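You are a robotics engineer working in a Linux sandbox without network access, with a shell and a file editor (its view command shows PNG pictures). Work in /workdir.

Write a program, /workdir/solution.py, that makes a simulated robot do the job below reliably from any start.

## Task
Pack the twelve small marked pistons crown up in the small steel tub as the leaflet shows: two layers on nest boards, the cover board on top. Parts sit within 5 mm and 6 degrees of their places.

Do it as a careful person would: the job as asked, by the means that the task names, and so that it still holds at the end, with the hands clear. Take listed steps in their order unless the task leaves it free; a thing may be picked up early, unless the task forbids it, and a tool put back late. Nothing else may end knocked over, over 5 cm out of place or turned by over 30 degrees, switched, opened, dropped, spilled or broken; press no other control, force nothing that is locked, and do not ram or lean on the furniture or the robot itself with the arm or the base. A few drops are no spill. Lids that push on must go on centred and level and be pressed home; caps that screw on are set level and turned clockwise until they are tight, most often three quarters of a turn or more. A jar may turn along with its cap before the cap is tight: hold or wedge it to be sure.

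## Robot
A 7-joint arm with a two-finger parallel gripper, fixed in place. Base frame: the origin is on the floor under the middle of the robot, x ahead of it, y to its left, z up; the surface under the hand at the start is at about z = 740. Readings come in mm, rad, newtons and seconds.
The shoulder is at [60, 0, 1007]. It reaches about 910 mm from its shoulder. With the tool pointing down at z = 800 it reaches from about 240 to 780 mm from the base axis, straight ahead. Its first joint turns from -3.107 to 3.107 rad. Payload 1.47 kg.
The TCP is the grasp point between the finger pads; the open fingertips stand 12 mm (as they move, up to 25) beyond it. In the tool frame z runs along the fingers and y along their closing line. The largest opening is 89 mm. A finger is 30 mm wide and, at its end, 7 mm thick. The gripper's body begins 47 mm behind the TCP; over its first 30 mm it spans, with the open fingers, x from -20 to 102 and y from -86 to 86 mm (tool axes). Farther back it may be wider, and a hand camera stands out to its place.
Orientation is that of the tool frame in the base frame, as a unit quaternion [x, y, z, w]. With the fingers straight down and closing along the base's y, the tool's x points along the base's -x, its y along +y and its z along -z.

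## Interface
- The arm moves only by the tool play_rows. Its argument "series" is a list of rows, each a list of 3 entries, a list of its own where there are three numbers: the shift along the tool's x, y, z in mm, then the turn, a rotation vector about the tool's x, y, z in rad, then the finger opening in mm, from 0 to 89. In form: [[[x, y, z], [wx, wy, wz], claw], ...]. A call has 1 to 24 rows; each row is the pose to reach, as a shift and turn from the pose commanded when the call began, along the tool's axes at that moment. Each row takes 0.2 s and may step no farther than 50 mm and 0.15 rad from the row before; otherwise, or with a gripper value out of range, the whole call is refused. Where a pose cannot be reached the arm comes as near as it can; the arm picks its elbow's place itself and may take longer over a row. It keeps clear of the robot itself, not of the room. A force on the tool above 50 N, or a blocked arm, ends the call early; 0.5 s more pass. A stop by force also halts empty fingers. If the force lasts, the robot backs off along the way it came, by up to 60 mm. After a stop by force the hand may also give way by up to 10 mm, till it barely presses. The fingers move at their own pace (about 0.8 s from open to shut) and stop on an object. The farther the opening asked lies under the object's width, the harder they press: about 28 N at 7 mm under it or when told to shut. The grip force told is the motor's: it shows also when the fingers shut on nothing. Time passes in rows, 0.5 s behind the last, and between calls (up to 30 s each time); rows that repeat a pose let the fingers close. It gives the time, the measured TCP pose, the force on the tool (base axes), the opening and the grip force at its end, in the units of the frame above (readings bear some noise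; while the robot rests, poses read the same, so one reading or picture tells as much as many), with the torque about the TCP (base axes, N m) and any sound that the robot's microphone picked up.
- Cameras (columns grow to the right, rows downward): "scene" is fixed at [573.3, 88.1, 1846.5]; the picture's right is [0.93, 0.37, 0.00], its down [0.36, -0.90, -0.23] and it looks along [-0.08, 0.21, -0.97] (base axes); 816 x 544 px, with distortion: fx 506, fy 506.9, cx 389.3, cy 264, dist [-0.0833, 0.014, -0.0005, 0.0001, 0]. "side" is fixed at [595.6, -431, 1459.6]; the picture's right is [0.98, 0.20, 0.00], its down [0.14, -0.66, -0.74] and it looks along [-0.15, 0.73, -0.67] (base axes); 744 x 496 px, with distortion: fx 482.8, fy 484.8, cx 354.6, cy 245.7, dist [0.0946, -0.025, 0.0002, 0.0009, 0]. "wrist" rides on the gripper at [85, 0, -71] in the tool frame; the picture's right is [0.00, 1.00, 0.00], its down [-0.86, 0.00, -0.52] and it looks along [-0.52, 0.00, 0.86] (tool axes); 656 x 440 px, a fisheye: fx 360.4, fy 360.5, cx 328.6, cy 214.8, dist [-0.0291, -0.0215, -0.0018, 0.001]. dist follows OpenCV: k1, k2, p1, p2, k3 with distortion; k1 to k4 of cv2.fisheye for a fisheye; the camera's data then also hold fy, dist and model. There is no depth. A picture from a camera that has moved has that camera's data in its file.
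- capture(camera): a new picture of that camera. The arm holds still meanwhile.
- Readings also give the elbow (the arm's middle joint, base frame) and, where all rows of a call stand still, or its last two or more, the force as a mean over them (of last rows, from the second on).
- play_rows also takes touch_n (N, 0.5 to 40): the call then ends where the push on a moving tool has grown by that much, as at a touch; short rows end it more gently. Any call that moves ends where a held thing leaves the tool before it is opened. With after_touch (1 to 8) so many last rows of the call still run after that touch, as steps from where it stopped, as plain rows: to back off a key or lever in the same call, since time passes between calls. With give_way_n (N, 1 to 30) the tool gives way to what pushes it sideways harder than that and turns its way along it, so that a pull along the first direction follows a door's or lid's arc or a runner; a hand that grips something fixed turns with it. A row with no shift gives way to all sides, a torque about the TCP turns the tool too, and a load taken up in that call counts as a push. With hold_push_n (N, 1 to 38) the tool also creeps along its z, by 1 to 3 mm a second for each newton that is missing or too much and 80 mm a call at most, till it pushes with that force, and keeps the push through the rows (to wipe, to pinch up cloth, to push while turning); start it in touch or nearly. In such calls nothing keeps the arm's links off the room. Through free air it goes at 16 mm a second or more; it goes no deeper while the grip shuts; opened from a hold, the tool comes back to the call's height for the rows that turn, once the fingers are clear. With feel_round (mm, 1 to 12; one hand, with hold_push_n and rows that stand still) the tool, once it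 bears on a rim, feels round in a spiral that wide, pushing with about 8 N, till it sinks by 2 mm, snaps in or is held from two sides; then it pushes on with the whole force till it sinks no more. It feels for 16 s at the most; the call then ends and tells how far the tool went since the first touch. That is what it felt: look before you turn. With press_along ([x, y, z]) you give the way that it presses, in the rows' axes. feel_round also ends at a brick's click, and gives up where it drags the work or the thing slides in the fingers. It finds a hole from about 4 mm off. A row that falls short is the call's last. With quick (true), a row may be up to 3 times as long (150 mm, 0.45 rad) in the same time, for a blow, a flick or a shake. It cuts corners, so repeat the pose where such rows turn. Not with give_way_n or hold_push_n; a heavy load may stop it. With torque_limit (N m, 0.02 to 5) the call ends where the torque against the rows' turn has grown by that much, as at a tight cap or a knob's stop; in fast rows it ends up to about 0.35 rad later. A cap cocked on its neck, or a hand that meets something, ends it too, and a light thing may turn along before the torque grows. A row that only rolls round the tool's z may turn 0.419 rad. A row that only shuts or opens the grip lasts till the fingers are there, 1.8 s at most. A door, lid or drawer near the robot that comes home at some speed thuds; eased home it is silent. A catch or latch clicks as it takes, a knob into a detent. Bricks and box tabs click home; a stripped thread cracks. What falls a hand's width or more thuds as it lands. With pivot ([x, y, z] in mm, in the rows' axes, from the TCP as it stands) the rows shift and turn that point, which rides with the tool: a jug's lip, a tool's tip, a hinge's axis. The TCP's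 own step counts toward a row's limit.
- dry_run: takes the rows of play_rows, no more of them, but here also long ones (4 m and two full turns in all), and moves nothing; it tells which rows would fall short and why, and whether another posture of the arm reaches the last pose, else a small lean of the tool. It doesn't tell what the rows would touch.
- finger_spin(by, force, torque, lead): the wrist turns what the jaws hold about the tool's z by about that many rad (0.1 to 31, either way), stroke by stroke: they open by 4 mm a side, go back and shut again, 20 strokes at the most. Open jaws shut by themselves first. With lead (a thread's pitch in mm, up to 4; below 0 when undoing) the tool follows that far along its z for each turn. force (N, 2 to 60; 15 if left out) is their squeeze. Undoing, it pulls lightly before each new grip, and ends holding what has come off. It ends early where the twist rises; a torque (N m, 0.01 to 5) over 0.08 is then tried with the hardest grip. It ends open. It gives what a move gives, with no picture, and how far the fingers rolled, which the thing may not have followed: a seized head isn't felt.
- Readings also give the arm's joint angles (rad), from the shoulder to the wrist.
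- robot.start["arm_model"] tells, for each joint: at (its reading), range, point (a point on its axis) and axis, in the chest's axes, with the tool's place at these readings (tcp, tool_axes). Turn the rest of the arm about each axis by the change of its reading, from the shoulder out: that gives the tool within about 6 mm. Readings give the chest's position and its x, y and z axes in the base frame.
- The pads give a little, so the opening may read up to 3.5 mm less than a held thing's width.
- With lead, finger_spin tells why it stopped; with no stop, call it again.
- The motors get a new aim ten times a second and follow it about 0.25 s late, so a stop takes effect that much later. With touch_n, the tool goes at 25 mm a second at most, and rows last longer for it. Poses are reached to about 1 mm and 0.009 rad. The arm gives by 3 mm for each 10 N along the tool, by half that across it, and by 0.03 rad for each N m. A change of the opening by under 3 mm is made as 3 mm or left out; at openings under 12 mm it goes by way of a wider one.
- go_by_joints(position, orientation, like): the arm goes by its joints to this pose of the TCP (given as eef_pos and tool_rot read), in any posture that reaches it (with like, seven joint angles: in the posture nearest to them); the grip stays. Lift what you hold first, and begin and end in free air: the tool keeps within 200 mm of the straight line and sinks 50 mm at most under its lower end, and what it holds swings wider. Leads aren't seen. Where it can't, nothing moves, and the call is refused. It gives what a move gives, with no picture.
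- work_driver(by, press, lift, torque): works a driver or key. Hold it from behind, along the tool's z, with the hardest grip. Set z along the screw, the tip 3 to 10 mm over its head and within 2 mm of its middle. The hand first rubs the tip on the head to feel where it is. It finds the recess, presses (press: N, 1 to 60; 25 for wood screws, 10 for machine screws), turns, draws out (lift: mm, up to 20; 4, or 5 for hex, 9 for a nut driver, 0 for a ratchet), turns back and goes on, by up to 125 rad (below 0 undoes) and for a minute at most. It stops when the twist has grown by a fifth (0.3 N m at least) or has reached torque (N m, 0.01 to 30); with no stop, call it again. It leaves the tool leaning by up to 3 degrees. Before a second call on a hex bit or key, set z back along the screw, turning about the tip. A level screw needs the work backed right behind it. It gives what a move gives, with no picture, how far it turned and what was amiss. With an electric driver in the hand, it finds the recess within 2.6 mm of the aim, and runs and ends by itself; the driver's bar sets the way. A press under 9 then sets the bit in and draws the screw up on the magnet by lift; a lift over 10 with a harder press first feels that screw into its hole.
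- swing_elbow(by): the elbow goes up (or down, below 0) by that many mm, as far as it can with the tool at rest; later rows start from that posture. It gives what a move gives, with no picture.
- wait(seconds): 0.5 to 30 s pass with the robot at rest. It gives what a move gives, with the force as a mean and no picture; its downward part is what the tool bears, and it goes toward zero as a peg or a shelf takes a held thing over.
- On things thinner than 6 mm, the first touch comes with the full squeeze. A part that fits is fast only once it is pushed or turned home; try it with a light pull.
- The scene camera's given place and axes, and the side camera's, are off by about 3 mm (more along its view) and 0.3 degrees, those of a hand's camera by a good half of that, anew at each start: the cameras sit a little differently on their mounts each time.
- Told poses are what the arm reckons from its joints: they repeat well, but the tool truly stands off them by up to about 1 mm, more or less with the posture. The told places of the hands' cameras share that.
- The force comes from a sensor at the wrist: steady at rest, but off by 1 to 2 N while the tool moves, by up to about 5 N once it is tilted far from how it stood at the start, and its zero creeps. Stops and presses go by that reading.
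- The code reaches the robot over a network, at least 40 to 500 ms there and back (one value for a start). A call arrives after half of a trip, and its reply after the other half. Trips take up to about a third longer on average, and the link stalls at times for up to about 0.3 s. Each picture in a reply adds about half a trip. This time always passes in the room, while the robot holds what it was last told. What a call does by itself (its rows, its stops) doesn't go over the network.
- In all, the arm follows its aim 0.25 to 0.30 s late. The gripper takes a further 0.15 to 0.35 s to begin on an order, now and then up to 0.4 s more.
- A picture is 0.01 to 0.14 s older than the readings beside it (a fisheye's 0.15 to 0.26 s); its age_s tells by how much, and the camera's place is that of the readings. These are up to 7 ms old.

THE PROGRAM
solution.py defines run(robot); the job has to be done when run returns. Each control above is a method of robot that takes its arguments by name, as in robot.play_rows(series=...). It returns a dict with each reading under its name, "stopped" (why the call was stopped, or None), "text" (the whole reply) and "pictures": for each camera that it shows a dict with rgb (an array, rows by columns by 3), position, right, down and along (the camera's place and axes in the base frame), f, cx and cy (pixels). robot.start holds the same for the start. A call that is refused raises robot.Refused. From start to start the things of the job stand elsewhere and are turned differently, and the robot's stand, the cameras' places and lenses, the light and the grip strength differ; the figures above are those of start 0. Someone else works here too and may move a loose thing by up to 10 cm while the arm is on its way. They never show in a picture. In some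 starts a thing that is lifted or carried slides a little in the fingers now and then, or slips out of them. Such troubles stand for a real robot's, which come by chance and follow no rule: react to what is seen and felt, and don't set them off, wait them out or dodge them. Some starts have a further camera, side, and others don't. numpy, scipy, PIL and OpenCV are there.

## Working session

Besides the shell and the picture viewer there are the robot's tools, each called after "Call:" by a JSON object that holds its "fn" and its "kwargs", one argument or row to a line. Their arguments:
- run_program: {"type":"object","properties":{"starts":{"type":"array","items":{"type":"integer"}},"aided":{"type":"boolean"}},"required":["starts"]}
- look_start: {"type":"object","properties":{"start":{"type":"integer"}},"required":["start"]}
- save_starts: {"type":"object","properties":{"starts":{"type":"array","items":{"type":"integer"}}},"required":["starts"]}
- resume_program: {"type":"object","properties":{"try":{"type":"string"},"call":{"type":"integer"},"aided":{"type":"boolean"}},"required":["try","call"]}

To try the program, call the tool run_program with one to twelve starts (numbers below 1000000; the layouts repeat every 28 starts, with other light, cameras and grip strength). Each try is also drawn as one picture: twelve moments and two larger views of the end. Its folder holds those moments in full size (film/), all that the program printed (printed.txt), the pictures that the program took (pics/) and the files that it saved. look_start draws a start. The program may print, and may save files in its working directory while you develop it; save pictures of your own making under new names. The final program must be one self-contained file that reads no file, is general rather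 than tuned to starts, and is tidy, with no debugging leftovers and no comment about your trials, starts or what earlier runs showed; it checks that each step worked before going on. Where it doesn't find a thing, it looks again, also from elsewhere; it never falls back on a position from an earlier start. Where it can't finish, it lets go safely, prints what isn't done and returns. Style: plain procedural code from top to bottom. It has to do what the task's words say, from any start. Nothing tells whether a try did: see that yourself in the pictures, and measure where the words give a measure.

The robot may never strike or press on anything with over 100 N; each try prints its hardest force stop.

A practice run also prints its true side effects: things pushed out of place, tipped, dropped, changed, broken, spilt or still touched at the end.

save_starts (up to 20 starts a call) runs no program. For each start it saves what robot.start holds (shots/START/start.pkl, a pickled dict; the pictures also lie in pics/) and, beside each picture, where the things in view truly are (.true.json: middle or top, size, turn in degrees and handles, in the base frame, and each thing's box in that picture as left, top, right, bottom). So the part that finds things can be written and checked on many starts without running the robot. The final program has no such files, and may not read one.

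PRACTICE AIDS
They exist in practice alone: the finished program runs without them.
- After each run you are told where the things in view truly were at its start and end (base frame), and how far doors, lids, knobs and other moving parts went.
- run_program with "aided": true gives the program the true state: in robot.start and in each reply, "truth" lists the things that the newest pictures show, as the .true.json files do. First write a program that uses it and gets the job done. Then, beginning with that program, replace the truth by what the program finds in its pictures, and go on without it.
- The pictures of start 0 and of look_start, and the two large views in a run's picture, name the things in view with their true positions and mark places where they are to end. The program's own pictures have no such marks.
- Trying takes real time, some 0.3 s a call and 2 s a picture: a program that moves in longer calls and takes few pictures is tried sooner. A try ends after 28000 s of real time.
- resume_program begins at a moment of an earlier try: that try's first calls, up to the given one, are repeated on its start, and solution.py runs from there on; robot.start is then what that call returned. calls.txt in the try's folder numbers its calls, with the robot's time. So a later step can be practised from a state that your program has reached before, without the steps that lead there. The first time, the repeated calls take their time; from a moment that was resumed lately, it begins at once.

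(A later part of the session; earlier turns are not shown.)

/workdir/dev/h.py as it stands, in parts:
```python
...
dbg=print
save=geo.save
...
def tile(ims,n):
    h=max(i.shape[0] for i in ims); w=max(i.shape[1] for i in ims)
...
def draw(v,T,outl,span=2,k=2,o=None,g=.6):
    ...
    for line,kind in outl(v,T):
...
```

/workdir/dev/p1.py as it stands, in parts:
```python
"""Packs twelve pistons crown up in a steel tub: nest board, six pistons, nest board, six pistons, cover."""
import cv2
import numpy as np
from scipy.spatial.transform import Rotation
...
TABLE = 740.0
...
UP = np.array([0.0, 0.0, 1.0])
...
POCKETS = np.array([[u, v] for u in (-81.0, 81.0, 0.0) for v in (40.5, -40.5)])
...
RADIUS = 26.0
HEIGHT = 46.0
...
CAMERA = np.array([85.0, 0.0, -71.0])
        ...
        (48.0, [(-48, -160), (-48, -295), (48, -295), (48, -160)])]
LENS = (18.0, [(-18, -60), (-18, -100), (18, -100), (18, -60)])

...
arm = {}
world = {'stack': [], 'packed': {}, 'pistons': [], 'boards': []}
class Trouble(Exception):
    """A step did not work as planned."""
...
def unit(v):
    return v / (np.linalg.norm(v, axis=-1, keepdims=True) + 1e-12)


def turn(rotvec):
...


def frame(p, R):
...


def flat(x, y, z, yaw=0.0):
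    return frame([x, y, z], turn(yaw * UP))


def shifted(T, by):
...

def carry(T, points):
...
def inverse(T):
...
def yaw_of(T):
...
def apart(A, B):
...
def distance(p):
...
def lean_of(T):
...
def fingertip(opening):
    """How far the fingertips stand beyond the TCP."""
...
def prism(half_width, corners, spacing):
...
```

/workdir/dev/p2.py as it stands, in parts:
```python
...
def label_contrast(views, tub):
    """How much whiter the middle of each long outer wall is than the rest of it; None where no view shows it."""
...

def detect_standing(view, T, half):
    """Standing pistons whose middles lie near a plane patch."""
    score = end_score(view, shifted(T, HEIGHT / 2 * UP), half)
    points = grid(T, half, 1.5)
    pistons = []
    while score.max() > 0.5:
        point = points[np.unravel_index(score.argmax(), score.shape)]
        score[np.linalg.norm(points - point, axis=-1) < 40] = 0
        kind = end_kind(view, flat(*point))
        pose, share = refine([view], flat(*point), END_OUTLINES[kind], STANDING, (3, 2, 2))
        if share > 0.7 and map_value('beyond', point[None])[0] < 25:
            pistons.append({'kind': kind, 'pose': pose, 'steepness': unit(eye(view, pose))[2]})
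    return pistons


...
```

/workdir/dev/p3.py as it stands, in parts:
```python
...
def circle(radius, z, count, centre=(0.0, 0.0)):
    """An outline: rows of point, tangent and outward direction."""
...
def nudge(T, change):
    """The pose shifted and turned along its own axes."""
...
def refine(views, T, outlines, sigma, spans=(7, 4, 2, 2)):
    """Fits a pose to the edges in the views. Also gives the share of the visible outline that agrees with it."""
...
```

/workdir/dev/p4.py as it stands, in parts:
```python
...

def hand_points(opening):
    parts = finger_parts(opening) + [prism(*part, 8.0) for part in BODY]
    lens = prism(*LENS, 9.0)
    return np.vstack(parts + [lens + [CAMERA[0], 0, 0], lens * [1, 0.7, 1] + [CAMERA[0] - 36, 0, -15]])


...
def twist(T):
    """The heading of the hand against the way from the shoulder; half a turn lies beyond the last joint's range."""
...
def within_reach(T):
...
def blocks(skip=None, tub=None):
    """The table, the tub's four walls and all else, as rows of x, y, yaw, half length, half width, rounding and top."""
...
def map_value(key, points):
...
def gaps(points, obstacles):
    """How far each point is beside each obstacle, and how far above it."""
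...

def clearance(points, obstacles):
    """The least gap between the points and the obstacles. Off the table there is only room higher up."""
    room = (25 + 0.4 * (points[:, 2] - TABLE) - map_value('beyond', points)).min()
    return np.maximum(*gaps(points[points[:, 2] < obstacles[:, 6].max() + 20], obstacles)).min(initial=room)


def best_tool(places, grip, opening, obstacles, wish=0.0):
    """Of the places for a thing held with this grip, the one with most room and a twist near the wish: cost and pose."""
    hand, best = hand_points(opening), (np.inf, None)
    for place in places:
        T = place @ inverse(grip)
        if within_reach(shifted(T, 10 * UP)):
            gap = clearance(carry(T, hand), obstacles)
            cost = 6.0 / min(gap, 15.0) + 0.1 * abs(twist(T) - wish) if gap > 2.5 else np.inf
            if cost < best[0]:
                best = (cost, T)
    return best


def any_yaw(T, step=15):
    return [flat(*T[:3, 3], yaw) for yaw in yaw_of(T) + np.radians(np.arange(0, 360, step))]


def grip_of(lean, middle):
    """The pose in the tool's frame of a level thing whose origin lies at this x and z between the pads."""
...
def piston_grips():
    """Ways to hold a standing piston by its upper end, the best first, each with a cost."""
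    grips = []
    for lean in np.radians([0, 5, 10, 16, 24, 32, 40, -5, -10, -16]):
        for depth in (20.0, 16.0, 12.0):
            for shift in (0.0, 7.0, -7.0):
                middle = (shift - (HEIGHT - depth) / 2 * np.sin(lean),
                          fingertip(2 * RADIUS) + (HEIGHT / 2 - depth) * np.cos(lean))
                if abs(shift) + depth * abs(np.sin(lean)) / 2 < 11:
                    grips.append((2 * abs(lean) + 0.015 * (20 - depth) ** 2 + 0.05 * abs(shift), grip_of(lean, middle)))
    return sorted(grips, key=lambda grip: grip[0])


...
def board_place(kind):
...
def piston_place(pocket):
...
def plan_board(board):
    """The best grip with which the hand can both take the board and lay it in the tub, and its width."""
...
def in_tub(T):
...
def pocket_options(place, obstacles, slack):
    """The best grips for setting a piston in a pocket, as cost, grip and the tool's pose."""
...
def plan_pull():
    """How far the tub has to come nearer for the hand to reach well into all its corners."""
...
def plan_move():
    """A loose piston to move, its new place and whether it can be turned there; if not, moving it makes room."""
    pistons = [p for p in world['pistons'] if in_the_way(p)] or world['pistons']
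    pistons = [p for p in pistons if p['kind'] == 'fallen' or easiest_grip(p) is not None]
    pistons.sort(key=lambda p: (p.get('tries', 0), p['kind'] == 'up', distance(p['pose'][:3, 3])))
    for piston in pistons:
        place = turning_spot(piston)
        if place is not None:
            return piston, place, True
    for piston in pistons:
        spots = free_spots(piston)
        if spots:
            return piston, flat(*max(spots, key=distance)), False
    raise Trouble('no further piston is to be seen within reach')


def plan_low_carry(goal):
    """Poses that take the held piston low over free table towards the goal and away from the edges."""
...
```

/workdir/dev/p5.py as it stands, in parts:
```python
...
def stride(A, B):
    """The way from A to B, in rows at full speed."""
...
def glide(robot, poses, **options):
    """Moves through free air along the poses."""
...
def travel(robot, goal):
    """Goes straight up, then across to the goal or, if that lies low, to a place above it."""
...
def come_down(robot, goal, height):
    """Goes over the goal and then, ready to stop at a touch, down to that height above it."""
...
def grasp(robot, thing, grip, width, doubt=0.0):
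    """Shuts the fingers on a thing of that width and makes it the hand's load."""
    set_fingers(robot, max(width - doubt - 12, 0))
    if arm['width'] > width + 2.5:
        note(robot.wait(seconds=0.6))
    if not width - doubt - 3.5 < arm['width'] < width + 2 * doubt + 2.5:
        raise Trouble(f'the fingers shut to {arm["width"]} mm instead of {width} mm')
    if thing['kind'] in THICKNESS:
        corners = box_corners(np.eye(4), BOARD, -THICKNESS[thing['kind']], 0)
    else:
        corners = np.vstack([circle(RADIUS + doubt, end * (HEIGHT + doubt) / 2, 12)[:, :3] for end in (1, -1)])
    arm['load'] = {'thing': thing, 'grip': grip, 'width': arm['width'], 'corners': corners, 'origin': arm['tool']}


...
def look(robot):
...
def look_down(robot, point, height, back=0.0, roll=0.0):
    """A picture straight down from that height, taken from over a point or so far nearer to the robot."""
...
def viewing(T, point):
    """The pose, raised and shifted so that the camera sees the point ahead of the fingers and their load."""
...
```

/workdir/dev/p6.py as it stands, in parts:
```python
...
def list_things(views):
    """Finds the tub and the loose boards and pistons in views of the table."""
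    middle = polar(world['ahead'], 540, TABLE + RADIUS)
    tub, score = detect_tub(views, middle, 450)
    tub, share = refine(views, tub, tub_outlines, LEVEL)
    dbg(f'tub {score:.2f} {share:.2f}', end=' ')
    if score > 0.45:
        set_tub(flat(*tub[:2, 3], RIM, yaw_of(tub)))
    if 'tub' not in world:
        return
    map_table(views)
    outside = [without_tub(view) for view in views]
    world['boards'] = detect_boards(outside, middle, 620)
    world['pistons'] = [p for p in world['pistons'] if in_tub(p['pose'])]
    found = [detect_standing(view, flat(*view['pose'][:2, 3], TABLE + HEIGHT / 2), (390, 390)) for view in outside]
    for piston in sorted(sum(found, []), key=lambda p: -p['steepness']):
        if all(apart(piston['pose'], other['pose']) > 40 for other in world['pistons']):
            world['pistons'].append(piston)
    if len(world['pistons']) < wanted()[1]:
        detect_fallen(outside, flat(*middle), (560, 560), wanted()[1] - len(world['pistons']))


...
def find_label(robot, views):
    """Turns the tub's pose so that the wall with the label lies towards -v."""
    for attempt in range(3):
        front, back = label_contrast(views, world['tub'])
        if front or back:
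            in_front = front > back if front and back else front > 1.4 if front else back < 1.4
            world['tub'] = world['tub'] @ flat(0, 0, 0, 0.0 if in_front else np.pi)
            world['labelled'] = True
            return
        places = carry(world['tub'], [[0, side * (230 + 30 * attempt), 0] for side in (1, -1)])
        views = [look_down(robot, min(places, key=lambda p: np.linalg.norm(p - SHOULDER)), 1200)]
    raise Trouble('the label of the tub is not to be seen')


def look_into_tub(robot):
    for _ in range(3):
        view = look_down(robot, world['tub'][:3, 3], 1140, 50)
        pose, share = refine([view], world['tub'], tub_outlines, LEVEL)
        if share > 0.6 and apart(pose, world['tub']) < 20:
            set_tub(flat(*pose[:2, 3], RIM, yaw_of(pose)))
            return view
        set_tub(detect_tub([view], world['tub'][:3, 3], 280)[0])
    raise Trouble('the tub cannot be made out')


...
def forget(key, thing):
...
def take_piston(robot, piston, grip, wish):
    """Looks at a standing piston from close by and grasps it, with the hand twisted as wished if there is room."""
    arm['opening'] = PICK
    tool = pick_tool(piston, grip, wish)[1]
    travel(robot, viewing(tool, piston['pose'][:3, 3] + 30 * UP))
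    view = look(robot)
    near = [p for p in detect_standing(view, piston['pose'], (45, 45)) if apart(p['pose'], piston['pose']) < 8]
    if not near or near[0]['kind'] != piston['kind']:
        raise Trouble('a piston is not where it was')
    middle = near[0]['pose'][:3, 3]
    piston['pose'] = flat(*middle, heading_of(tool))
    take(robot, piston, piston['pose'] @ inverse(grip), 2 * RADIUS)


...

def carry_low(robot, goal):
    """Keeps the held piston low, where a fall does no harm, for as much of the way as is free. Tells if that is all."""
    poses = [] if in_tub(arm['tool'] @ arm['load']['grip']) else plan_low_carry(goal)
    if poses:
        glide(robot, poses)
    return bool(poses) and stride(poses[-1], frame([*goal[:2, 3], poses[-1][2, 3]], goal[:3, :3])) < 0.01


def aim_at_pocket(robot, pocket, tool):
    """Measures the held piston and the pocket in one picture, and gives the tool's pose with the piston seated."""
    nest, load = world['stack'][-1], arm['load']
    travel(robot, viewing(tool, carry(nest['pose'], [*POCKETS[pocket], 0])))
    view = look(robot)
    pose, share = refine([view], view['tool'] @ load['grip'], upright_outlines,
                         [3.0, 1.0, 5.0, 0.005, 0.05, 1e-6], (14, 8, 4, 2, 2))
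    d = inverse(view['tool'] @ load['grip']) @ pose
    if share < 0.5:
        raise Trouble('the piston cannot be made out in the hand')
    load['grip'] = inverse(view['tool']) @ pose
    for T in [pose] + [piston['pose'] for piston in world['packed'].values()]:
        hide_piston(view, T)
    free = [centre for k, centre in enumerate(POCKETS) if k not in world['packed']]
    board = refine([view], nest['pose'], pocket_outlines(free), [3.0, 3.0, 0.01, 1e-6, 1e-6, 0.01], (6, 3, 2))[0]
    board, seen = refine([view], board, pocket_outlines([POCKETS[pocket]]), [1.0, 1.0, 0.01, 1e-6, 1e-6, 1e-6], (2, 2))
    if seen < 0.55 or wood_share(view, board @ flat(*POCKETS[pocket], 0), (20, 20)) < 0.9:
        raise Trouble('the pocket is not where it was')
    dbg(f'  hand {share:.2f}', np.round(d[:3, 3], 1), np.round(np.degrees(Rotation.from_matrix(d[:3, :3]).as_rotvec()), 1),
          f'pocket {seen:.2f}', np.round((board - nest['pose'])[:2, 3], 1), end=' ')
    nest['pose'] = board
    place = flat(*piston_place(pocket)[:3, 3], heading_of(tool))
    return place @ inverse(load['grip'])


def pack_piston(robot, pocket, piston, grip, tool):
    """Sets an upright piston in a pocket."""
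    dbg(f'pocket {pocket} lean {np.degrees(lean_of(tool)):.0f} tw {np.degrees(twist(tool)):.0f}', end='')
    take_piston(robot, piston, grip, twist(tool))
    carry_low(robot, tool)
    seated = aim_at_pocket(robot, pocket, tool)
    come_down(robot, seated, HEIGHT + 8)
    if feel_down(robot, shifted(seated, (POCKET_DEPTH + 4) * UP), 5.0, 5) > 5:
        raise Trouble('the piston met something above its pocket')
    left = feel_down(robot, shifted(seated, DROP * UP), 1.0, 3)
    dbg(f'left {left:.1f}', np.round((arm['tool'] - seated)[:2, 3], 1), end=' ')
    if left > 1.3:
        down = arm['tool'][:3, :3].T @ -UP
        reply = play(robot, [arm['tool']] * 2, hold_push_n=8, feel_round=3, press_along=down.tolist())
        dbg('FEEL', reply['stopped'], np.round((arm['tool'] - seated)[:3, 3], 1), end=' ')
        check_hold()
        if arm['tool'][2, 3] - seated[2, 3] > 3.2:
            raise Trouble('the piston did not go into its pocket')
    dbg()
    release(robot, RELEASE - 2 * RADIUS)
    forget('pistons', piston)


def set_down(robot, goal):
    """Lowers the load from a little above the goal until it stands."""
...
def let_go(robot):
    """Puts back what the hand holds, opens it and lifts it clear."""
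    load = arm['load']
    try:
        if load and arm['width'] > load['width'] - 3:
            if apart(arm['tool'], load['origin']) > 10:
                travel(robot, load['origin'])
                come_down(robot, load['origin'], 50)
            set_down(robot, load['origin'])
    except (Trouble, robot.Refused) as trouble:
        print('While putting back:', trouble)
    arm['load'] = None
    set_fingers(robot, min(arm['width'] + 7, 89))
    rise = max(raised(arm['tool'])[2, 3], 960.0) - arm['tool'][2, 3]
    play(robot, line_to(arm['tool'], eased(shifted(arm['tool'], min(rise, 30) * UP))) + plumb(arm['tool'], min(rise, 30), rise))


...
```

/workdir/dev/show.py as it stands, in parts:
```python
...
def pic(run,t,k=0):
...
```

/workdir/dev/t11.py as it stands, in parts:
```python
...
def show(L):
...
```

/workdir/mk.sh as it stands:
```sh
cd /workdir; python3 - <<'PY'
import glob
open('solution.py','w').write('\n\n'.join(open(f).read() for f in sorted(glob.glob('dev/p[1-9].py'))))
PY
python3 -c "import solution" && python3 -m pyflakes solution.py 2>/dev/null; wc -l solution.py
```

View /workdir/v/a.png

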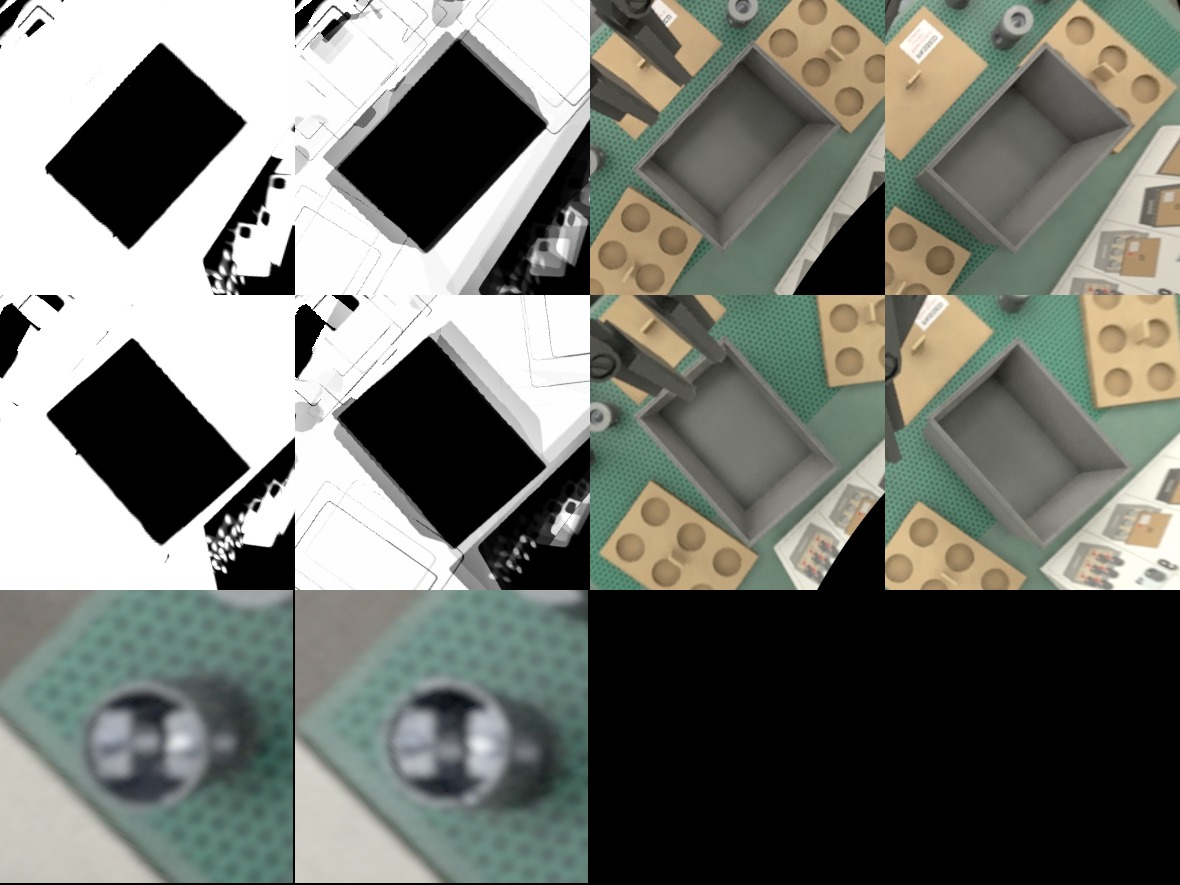

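```bash
cd /workdir && python3 - <<'E'
p=open('dev/p1.py').read()
p=p.replace('''LENS = (18.0,''','''BACK = (12.0, [(-20, -80), (-20, -136), (20, -136), (20, -80)])
LENS = (18.0,''')
open('dev/p1.py','w').write(p)
p=open('dev/p2.py').read()
p=p.replace("def detect_standing(view, T, half):","def detect_standing(view, T, half, least=0.7):").replace("if share > 0.7 and map_value('beyond'","if share > least and map_value('beyond'")
open('dev/p2.py','w').write(p)
p=open('dev/p4.py').read()
p=p.replace('''    return np.vstack(parts + [lens + [CAMERA[0], 0, 0], lens * [1, 0.7, 1] + [CAMERA[0] - 36, 0, -15]])
''','''    camera = [lens + [CAMERA[0], 0, 0], lens * [1, 0.7, 1] + [CAMERA[0] - 36, 0, -15]]
    return np.vstack(parts + camera + [prism(*BACK, 6.0) - [45.0, 0, 0]])
''')
p=p.replace("for depth in (20.0, 16.0, 12.0):","for depth in (28.0, 20.0, 16.0, 12.0):").replace("0.015 * (20 - depth) ** 2","0.004 * (28 - depth) ** 2")
p=p.replace("(p.get('tries', 0), p['kind'] == 'up',","(p['kind'] == 'up',")
open('dev/p4.py','w').write(p)
p=open('dev/p5.py').read()
p=p.replace("'corners': corners, 'origin': arm['tool']}","'corners': corners, 'rest': arm['tool'] @ grip}")
open('dev/p5.py','w').write(p)
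p=open('dev/p6.py').read()
p=p.replace("    if score > 0.45:\n","    if score > 0.3 and share > 0.5:\n")
old=p[p.index("    for attempt in range(3):\n        front, back"):p.index("def look_into_tub")]
new='''    places = sorted(carry(world['tub'], [[0, 230, 0], [0, -230, 0]]), key=distance)
    for place, roll in zip(places, (0.0, 1.3)):
        if not any(label_contrast(views, world['tub'])):
            views = [look_down(robot, place, 1040, 0, roll)]
    front, back = label_contrast(views, world['tub'])
    if not (front or back):
        raise Trouble('the label of the tub is not to be seen')
    in_front = front > back if front and back else front > 1.4 if front else back < 1.4
    world['tub'] = world['tub'] @ flat(0, 0, 0, 0.0 if in_front else np.pi)
    world['labelled'] = True


'''
p=p.replace(old,new)
p=p.replace("detect_standing(view, piston['pose'], (45, 45)) if","detect_standing(view, piston['pose'], (45, 45), 0.5) if")
old=p[p.index("def carry_low"):p.index("    for T in [pose] + [piston['pose'] for piston in world['packed'].values()]:")]
new='''def carry_low(robot, goal):
    """Keeps the held piston low, where a fall does no harm, for as much of the way as is free. Tells if that is all."""
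    load = arm['load']
    poses = [] if in_tub(load['rest']) else plan_low_carry(goal)
    if not poses:
        return False
    end = poses[-1] @ load['grip']
    if gaps(end[None, :3, 3], blocks(load['thing'])[1:])[0].min() > RADIUS + 5:
        rest = flat(*end[:2, 3], TABLE + HEIGHT / 2, yaw_of(end))
    else:
        rest = load['rest']
    glide(robot, poses)
    load['rest'] = rest
    return stride(poses[-1], frame([*goal[:2, 3], poses[-1][2, 3]], goal[:3, :3])) < 0.01


def measure_piston_in_hand(view):
    """Finds how the fingers hold the piston now. Gives its pose and how far it has slid or swung."""
    load = arm['load']
    held, best = view['tool'] @ load['grip'], (None, 0.0)
    for swing in (0.0, 0.25, -0.25):
        for slide in (0.0, 7.0, 14.0):
            if best[1] < 0.68:
                fit = refine([view], nudge(held, [0, 0, -slide, 0, swing, 0]), upright_outlines,
                             [3.0, 1.0, 5.0, 0.005, 0.08, 1e-6], (14, 8, 4, 2, 2))
                best = max(best, fit, key=lambda option: option[1] + 0.03 * (option is best))
    pose, share = best
    if share < 0.5:
        raise Trouble('the piston cannot be made out in the hand')
    d = inverse(held) @ pose
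    dbg(f'  hand {share:.2f}', np.round(d[:3, 3], 1), round(np.degrees(Rotation.from_matrix(d[:3, :3]).as_rotvec())[1], 1), end=' ')
    load['grip'] = inverse(view['tool']) @ pose
    return pose, np.linalg.norm(carry(pose, load['corners']) - carry(held, load['corners']), axis=1).max()


def aim_at_pocket(robot, pocket, tool):
    """Measures the held piston and the pocket in one picture, and gives the tool's pose with the piston seated."""
    nest, load = world['stack'][-1], arm['load']
    travel(robot, viewing(tool, carry(nest['pose'], [*POCKETS[pocket], 0])))
    view = look(robot)
    pose = measure_piston_in_hand(view)[0]
'''
p=p.replace(old,new)
p=p.replace('''    dbg(f'  hand {share:.2f}', np.round(d[:3, 3], 1), np.round(np.degrees(Rotation.from_matrix(d[:3, :3]).as_rotvec()), 1),
          f'pocket {seen:.2f}', np.round((board - nest['pose'])[:2, 3], 1), end=' ')
''','''    dbg(f'pocket {seen:.2f}', np.round((board - nest['pose'])[:2, 3], 1), end=' ')
''')
p=p.replace('''    carry_low(robot, tool)
    seated =''','''    carry_low(robot, tool)
    if measure_piston_in_hand(look(robot))[1] > 7:
        raise Trouble('the piston has slid in the fingers')
    seated =''')
p=p.replace('''            if apart(arm['tool'], load['origin']) > 10:
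                travel(robot, load['origin'])
                come_down(robot, load['origin'], 50)
            set_down(robot, load['origin'])
''','''            goal = load['rest'] @ inverse(load['grip'])
            if apart(arm['tool'] @ load['grip'], load['rest']) > 15:
                travel(robot, goal)
                come_down(robot, goal, 50)
            set_down(robot, goal)
''')
open('dev/p6.py','w').write(p)
E
sh mk.sh; python3 - <<'E'
exec(open('dev/show.py').read().split("if __name__")[0])
W=pickle.load(open('dev/worlds.pkl','rb')); print(type(W), list(W.keys()) if isinstance(W,dict) else len(W))
w=W[0] if not isinstance(W,dict) else list(W.values())[0]; print(w.keys())
ims=[]
for run,t,lean in (('018_start46',638.5,5),('018_start50',379.6,0),('018_start54',493.2,0),('017_start41',196.5,-16)):
    f,tt=pic(run,t)
    fs=sorted(glob.glob(f'runs/{run}/state_*.pkl')); w,a=pickle.load(open(fs[-1],'rb')); arm.update(a)
    v=load(f,52)
    l=np.radians(lean); depth=20
    g=grip_of(l,(-(HEIGHT-depth)/2*np.sin(l),fingertip(52)+(HEIGHT/2-depth)*np.cos(l)))
    arm['load']={'grip':g,'corners':np.vstack([circle(RADIUS, e*23, 12)[:, :3] for e in (1,-1)])}
    t0=time.time()
    try: P,d=measure_piston_in_hand(v); print(d,time.time()-t0); ims.append(draw(v,P,upright_outlines,k=1))
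    except Trouble as e: print(e)
save('v/a.png',tile(ims,2))
E
```

```text
1686 solution.py
<class 'dict'> [1, 2, 4, 7, 8, 10, 12, 14, 15, 18, 26, 27]
dict_keys(['stack', 'packed', 'pistons', 'boards', 'ahead', 'tub', 'within', 'beyond'])
  hand 0.90 [  0.9   0.4 -16. ] 0.3 16.13657281936589 0.2039942741394043
  hand 0.73 [  5.7  -0.8 -11.6] 1.0 13.4981115039688 0.1888141632080078
  hand 0.78 [  0.9  -0.3 -13.2] 0.1 13.41833353736199 0.12395858764648438
  hand 0.77 [-6.2 -1.1 -1.3] 1.5 7.1500158368739015 0.0624997615814209
```

View /workdir/v/a.png

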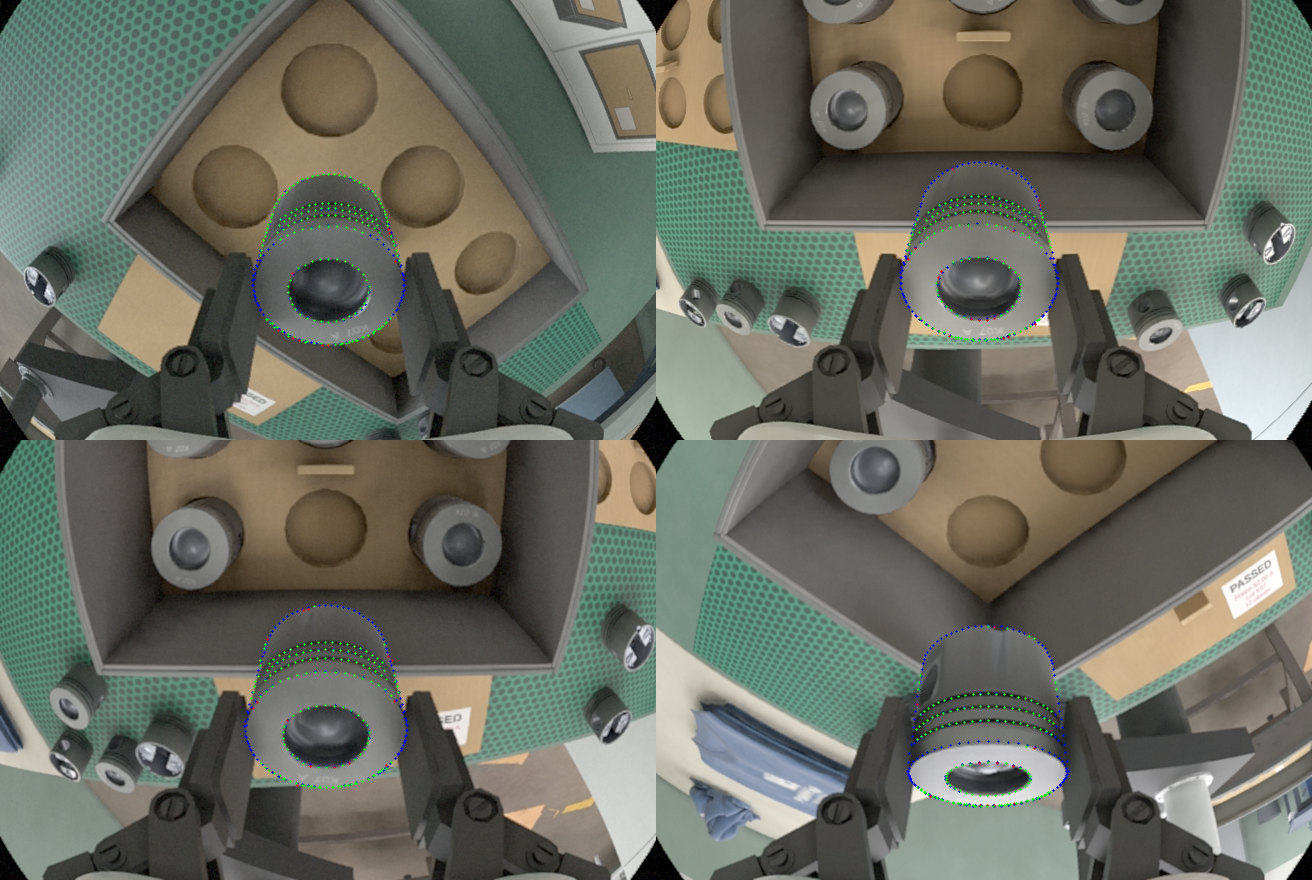

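```bash
cd /workdir && cat > dev/pl.py <<'E'
exec(open('dev/h.py').read())
def state(run,k=0):
    fs=sorted(glob.glob(f'runs/{run}/state_*.pkl'),key=lambda s:int(s.split('_')[-1][:-4]))
    if not fs: return False
    w,a=pickle.load(open(fs[k],'rb')); world.clear(); world.update(w); arm.update(a); return True
def depth_of(g):
    l=np.arctan2(g[0,2],-g[2,2]); return l, HEIGHT/2-(g[2,3]-fingertip(52))/np.cos(l)
if __name__=='__main__':
  for run in sys.argv[1:]:
    if not state(run): print(run,'no state'); continue
    t0=time.time()
    by=plan_pull(); world['tub']=shifted(world['tub'],by)
    s=f'{run[-2:]} r{distance(world["tub"][:3,3]):.0f} pull{np.linalg.norm(by):.0f} '
    for layer in (0,1):
        bs=[b for b in world['boards'] if b['kind']=='nest']
        if bs:
            b=min(bs,key=lambda b:plan_board(b)[0]); c,g,wd,tool=plan_board(b)
            s+=f'[B{c:.1f} l{np.degrees(lean_of(tool)) if tool is not None else 99:.0f} w{wd:.0f}] '
            forget('boards',b)
        world['stack'].append({'kind':'nest','pose':board_place('nest')}); world['packed']={}
        for k in range(6):
            o=pocket_options(piston_place(k),blocks(),1.0)
            if o:
                l,d=depth_of(o[0][1]); s+=f'{o[0][0]:.1f}/{np.degrees(l):.0f}/{d:.0f} '
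            else: s+='NONE '
            world['packed'][k]={'kind':'up','pose':piston_place(k)}
    print(s,f'{time.time()-t0:.0f}s',flush=True)
E
(python3 dev/pl.py $(cd runs; ls -d 012_*) > /tmp/a.txt 2>&1 &) ; python3 dev/pl.py $(cd runs; ls -d 017_* 018_*); cat /tmp/a.txt
```

```text
40 r625 pull0 [B1.1 l0 w6] 2.0/24/28 2.3/-16/28 1.9/24/28 2.1/24/28 0.5/0/28 0.5/0/28 [B3.0 l24 w30] 0.7/0/28 0.7/0/28 0.7/0/28 0.7/0/28 0.5/0/28 0.5/0/28  52s
41 r689 pull0 [B1.5 l16 w6] 2.0/24/28 2.3/-16/28 1.9/24/28 2.4/-16/28 0.9/5/28 0.5/0/28 [Binf l0 w6] 1.0/5/28 0.7/0/28 1.1/10/28 0.7/0/28 0.7/5/28 0.5/0/28  36s
42 r691 pull15 [B2.4 l32 w6] 2.0/24/28 2.3/-16/28 2.0/24/28 2.4/-16/28 0.9/5/28 0.5/0/28 [B2.8 l16 w30] 0.9/5/28 0.7/0/28 1.1/10/28 0.7/0/28 0.7/5/28 0.5/0/28  47s
43 r676 pull0 [B1.0 l0 w6] 2.0/24/28 2.3/-16/28 1.9/24/28 2.1/24/28 0.6/0/28 0.6/0/28 [Binf l0 w6] 0.7/0/28 0.7/0/28 1.3/10/28 0.7/0/28 0.6/0/28 0.6/0/28  32s
44 r698 pull25 [B1.6 l24 w6] 3.3/-10/12 1.9/24/28 2.3/-16/28 2.0/24/28 0.5/0/28 0.9/5/28 [B1.9 l32 w6] 0.7/0/28 1.4/16/28 0.7/0/28 1.0/5/28 0.5/0/28 0.9/10/28  40s
45 r613 pull0 [B1.1 l0 w6] 2.0/24/28 2.3/-16/28 1.9/24/28 2.1/24/28 0.5/0/28 0.5/0/28 [B1.7 l24 w6] 0.7/0/28 0.7/0/28 0.7/0/28 0.7/0/28 0.5/0/28 0.5/0/28  32s
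46 r668 pull0 [B1.3 l8 w6] 2.0/24/28 2.1/24/28 2.0/24/28 2.1/24/28 0.5/0/28 0.5/0/28 [B2.5 l8 w30] 0.9/5/28 0.7/0/28 0.7/0/28 0.7/0/28 0.5/0/28 0.5/0/28  35s
47 r598 pull0 [B1.1 l0 w6] 2.0/24/28 2.1/24/28 2.0/24/28 2.1/24/28 0.5/0/28 0.5/0/28 [B1.8 l32 w6] 0.7/0/28 0.7/0/28 0.7/0/28 0.7/0/28 0.5/0/28 0.5/0/28  39s
018_start48 no state
49 r637 pull0 [B1.1 l0 w6] 2.0/24/28 2.1/24/28 2.0/24/28 2.1/24/28 0.5/0/28 0.5/0/28 [B1.3 l8 w6] 0.7/0/28 0.7/0/28 0.7/0/28 0.7/0/28 0.5/0/28 0.5/0/28  47s
50 r687 pull0 [B1.4 l16 w6] 2.0/24/28 2.4/-16/28 2.0/24/28 2.4/-16/28 0.9/5/28 0.5/0/28 [B1.7 l24 w6] 0.9/5/28 0.7/0/28 1.1/10/28 0.7/0/28 0.7/5/28 0.5/0/28  36s
51 r685 pull0 [B3.9 l16 w30] 2.0/24/28 2.3/-16/28 1.9/24/28 2.4/-16/28 0.9/5/28 0.5/0/28 [Binf l0 w6] 1.0/5/28 0.7/0/28 1.1/10/28 0.7/0/28 0.7/5/28 0.5/0/28  37s
52 r684 pull0 [B3.9 l16 w30] 2.0/24/28 2.3/-16/28 2.0/24/28 2.4/-16/28 0.9/5/28 0.5/0/28 [B2.0 l40 w6] 0.9/5/28 0.7/0/28 1.1/10/28 0.7/0/28 0.7/5/28 0.5/0/28  33s
53 r689 pull15 [B1.2 l8 w6] 2.0/24/28 2.3/-16/28 2.0/24/28 2.4/-16/28 0.9/5/28 0.5/0/28 [Binf l0 w6] 0.9/5/28 0.7/0/28 1.1/10/28 0.7/0/28 0.7/5/28 0.5/0/28  40s
54 r693 pull35 [B1.1 l0 w6] 2.0/24/28 2.3/-16/28 2.0/24/28 2.4/-16/28 0.9/5/28 0.5/0/28 [Binf l0 w6] 0.9/5/28 0.7/0/28 1.3/10/28 0.7/0/28 0.7/5/28 0.5/0/28  49s
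Still running in the background as job /tmp/bash_jobs.1000/ac4545a864aa (pid 4907).
```

```bash
cd /workdir && sleep 20; cat /tmp/a.txt; tail -1 /tmp/bash_jobs.1000/ac4545a864aa/stdout; python3 - <<'E'
exec(open('dev/pl.py').read().split("if __name__")[0])
import cProfile,pstats
state('017_start41')
world['stack'].append({'kind':'nest','pose':board_place('nest')})
cProfile.run("pocket_options(piston_place(1),blocks(),1.0)",'/tmp/p')
pstats.Stats('/tmp/p').sort_stats('cumtime').print_stats(12)
print(len(hand_points(57)),len(blocks()))
E
```

```text
012_start28 no state
012_start29 no state
012_start30 no state
012_start31 no state
012_start32 no state
012_start33 no state
012_start34 no state
012_start35 no state
012_start36 no state
012_start37 no state
012_start38 no state
012_start39 no state
012_start39 no state
Sun Dec 27 19:24:03 2026    /tmp/p

         772291 function calls (772283 primitive calls) in 8.280 seconds

   Ordered by: cumulative time
   List reduced from 105 to 12 due to restriction <12>

   ncalls  tottime  percall  cumtime  percall filename:lineno(function)
        1    0.000    0.000    8.280    8.280 {built-in method builtins.exec}
        1    0.000    0.000    8.280    8.280 <string>:1(<module>)
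        1    0.002    0.002    8.279    8.279 sol:833(pocket_options)
      104    0.090    0.001    8.266    0.079 sol:712(best_tool)
     1986    0.611    0.000    5.263    0.003 sol:706(clearance)
     1986    3.884    0.002    4.119    0.002 sol:697(gaps)
     2496    0.020    0.000    1.544    0.001 sol:652(within_reach)
     2496    0.477    0.000    1.478    0.001 sol:633(posture)
      104    0.008    0.000    0.961    0.009 sol:626(hand_points)
     1352    0.102    0.000    0.913    0.001 sol:143(prism)
    24960    0.229    0.000    0.692    0.000 sol:74(unit)


1299 25
```

```bash
cd /workdir && python3 - <<'E'
p=open('dev/p4.py').read()
old=p[p.index("def clearance"):p.index("def best_tool")]
new='''def clearance(points, obstacles):
    """The least gap between the points and the obstacles, up to 20 mm. Off the table there is only room higher up."""
    room = min((25 + 0.4 * (points[:, 2] - TABLE) - map_value('beyond', points)).min(), 20.0)
    for top in np.unique(np.ceil(obstacles[:, 6] / 20) * 20):
        low = points[points[:, 2] < top + 20]
        if len(low):
            middle, group = low.mean(0), obstacles[np.abs(obstacles[:, 6] - top + 10) <= 10]
            near = gaps(middle[None], group)[0][0] < np.linalg.norm(low[:, :2] - middle[:2], axis=1).max() + 20
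            room = np.maximum(*gaps(low, group[near])).min(initial=room)
    return room


'''
p=p.replace(old,new)
p=p.replace("def hand_points(opening):","@functools.cache\ndef hand_points(opening):")
open('dev/p4.py','w').write(p)
p=open('dev/p1.py').read()
p=p.replace("import cv2\n","import functools\n\nimport cv2\n")
p=p.replace('''def flat(x, y, z, yaw=0.0):
    return frame([x, y, z], turn(yaw * UP))''','''def flat(x, y, z, yaw=0.0):
    c, s = np.cos(yaw), np.sin(yaw)
    return np.array([[c, -s, 0.0, x], [s, c, 0.0, y], [0.0, 0.0, 1.0, z], [0.0, 0.0, 0.0, 1.0]])''')
p=p.replace("return v / (np.linalg.norm(v, axis=-1, keepdims=True) + 1e-12)","return v / (np.sqrt((v * v).sum(-1, keepdims=True)) + 1e-12)")
open('dev/p1.py','w').write(p)
E
sh mk.sh; python3 dev/pl.py 017_start41 017_start44 018_start55;  python3 - <<'E'
exec(open('dev/pl.py').read().split("if __name__")[0])
import cProfile,pstats
state('017_start41')
world['stack'].append({'kind':'nest','pose':board_place('nest')})
cProfile.run("pocket_options(piston_place(1),blocks(),1.0)",'/tmp/p')
pstats.Stats('/tmp/p').sort_stats('tottime').print_stats(6)
E
```

```text
1696 solution.py
41 r689 pull0 [B1.5 l16 w6] 2.0/24/28 2.3/-16/28 1.9/24/28 2.4/-16/28 0.9/5/28 0.5/0/28 [Binf l0 w6] 1.0/5/28 0.7/0/28 1.1/10/28 0.7/0/28 0.7/5/28 0.5/0/28  37s
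44 r698 pull25 [B1.6 l24 w6] 3.3/-10/12 1.9/24/28 2.3/-16/28 2.0/24/28 0.5/0/28 0.9/5/28 [B1.9 l32 w6] 0.7/0/28 1.4/16/28 0.7/0/28 1.0/5/28 0.5/0/28 0.9/10/28  48s
55 r669 pull0 [B1.5 l24 w6] 2.1/24/28 2.1/24/28 2.0/24/28 2.0/24/28 0.6/0/28 0.6/0/28 [B2.9 l16 w30] 0.7/0/28 0.7/0/28 1.4/16/28 1.4/16/28 0.6/0/28 0.6/0/28  37s
Sun Dec 27 19:26:29 2026    /tmp/p

         583190 function calls (583182 primitive calls) in 5.435 seconds

   Ordered by: internal time
   List reduced from 118 to 6 due to restriction <6>

   ncalls  tottime  percall  cumtime  percall filename:lineno(function)
    14640    1.349    0.000    1.587    0.000 sol:701(gaps)
     1986    0.920    0.000    3.811    0.002 sol:710(clearance)
    56282    0.471    0.000    0.471    0.000 {method 'reduce' of 'numpy.ufunc' objects}
     2496    0.446    0.000    1.140    0.000 sol:637(posture)
    24960    0.241    0.000    0.402    0.000 sol:76(unit)
```

```bash
cd /workdir && python3 - <<'E'
p=open('dev/p4.py').read()
old=p[p.index("def clearance"):p.index("def any_yaw")]
new='''def clearance(points, obstacles):
    """The least gap between the points and the obstacles. Off the table there is only room higher up."""
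    room = (25 + 0.4 * (points[:, 2] - TABLE) - map_value('beyond', points)).min()
    return np.maximum(*gaps(points[points[:, 2] < obstacles[:, 6].max() + 20], obstacles)).min(initial=room)


def best_tool(places, grip, opening, obstacles, wish=0.0):
    """Of the places for a thing held with this grip, the one with most room and a twist near the wish: cost and pose."""
    def cost(T, points):
        gap = clearance(carry(T, points), obstacles)
        return 6.0 / min(gap, 15.0) + 0.1 * abs(twist(T) - wish) if gap > 2.5 else np.inf

    obstacles = obstacles[gaps(places[0][None, :3, 3], obstacles)[0][0] < 260]
    hand, tools, best = hand_points(opening), places @ inverse(grip), (np.inf, None)
    rough = [cost(T, hand[::11]) for T in tools]
    for k in np.argsort(rough):
        if rough[k] < best[0] and within_reach(shifted(tools[k], 10 * UP)):
            best = min(best, (cost(tools[k], hand), tools[k]), key=lambda option: option[0])
    return best


'''
p=p.replace(old,new)
open('dev/p4.py','w').write(p)
E
sh mk.sh; python3 dev/pl.py 017_start41 017_start44 018_start55
```

```text
1692 solution.py
41 r689 pull0 [B1.5 l16 w6] 2.0/24/28 2.3/-16/28 1.9/24/28 2.4/-16/28 0.9/5/28 0.5/0/28 [Binf l0 w6] 1.0/5/28 0.7/0/28 1.1/10/28 0.7/0/28 0.7/5/28 0.5/0/28  9s
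44 r698 pull25 [B1.6 l24 w6] 3.3/-10/12 1.9/24/28 2.3/-16/28 2.0/24/28 0.5/0/28 0.9/5/28 [B1.9 l32 w6] 0.7/0/28 1.4/16/28 0.7/0/28 1.0/5/28 0.5/0/28 0.9/10/28  13s
55 r669 pull0 [B1.5 l24 w6] 2.1/24/28 2.1/24/28 2.0/24/28 2.0/24/28 0.6/0/28 0.6/0/28 [B2.9 l16 w30] 0.7/0/28 0.7/0/28 1.4/16/28 1.4/16/28 0.6/0/28 0.6/0/28  9s
```

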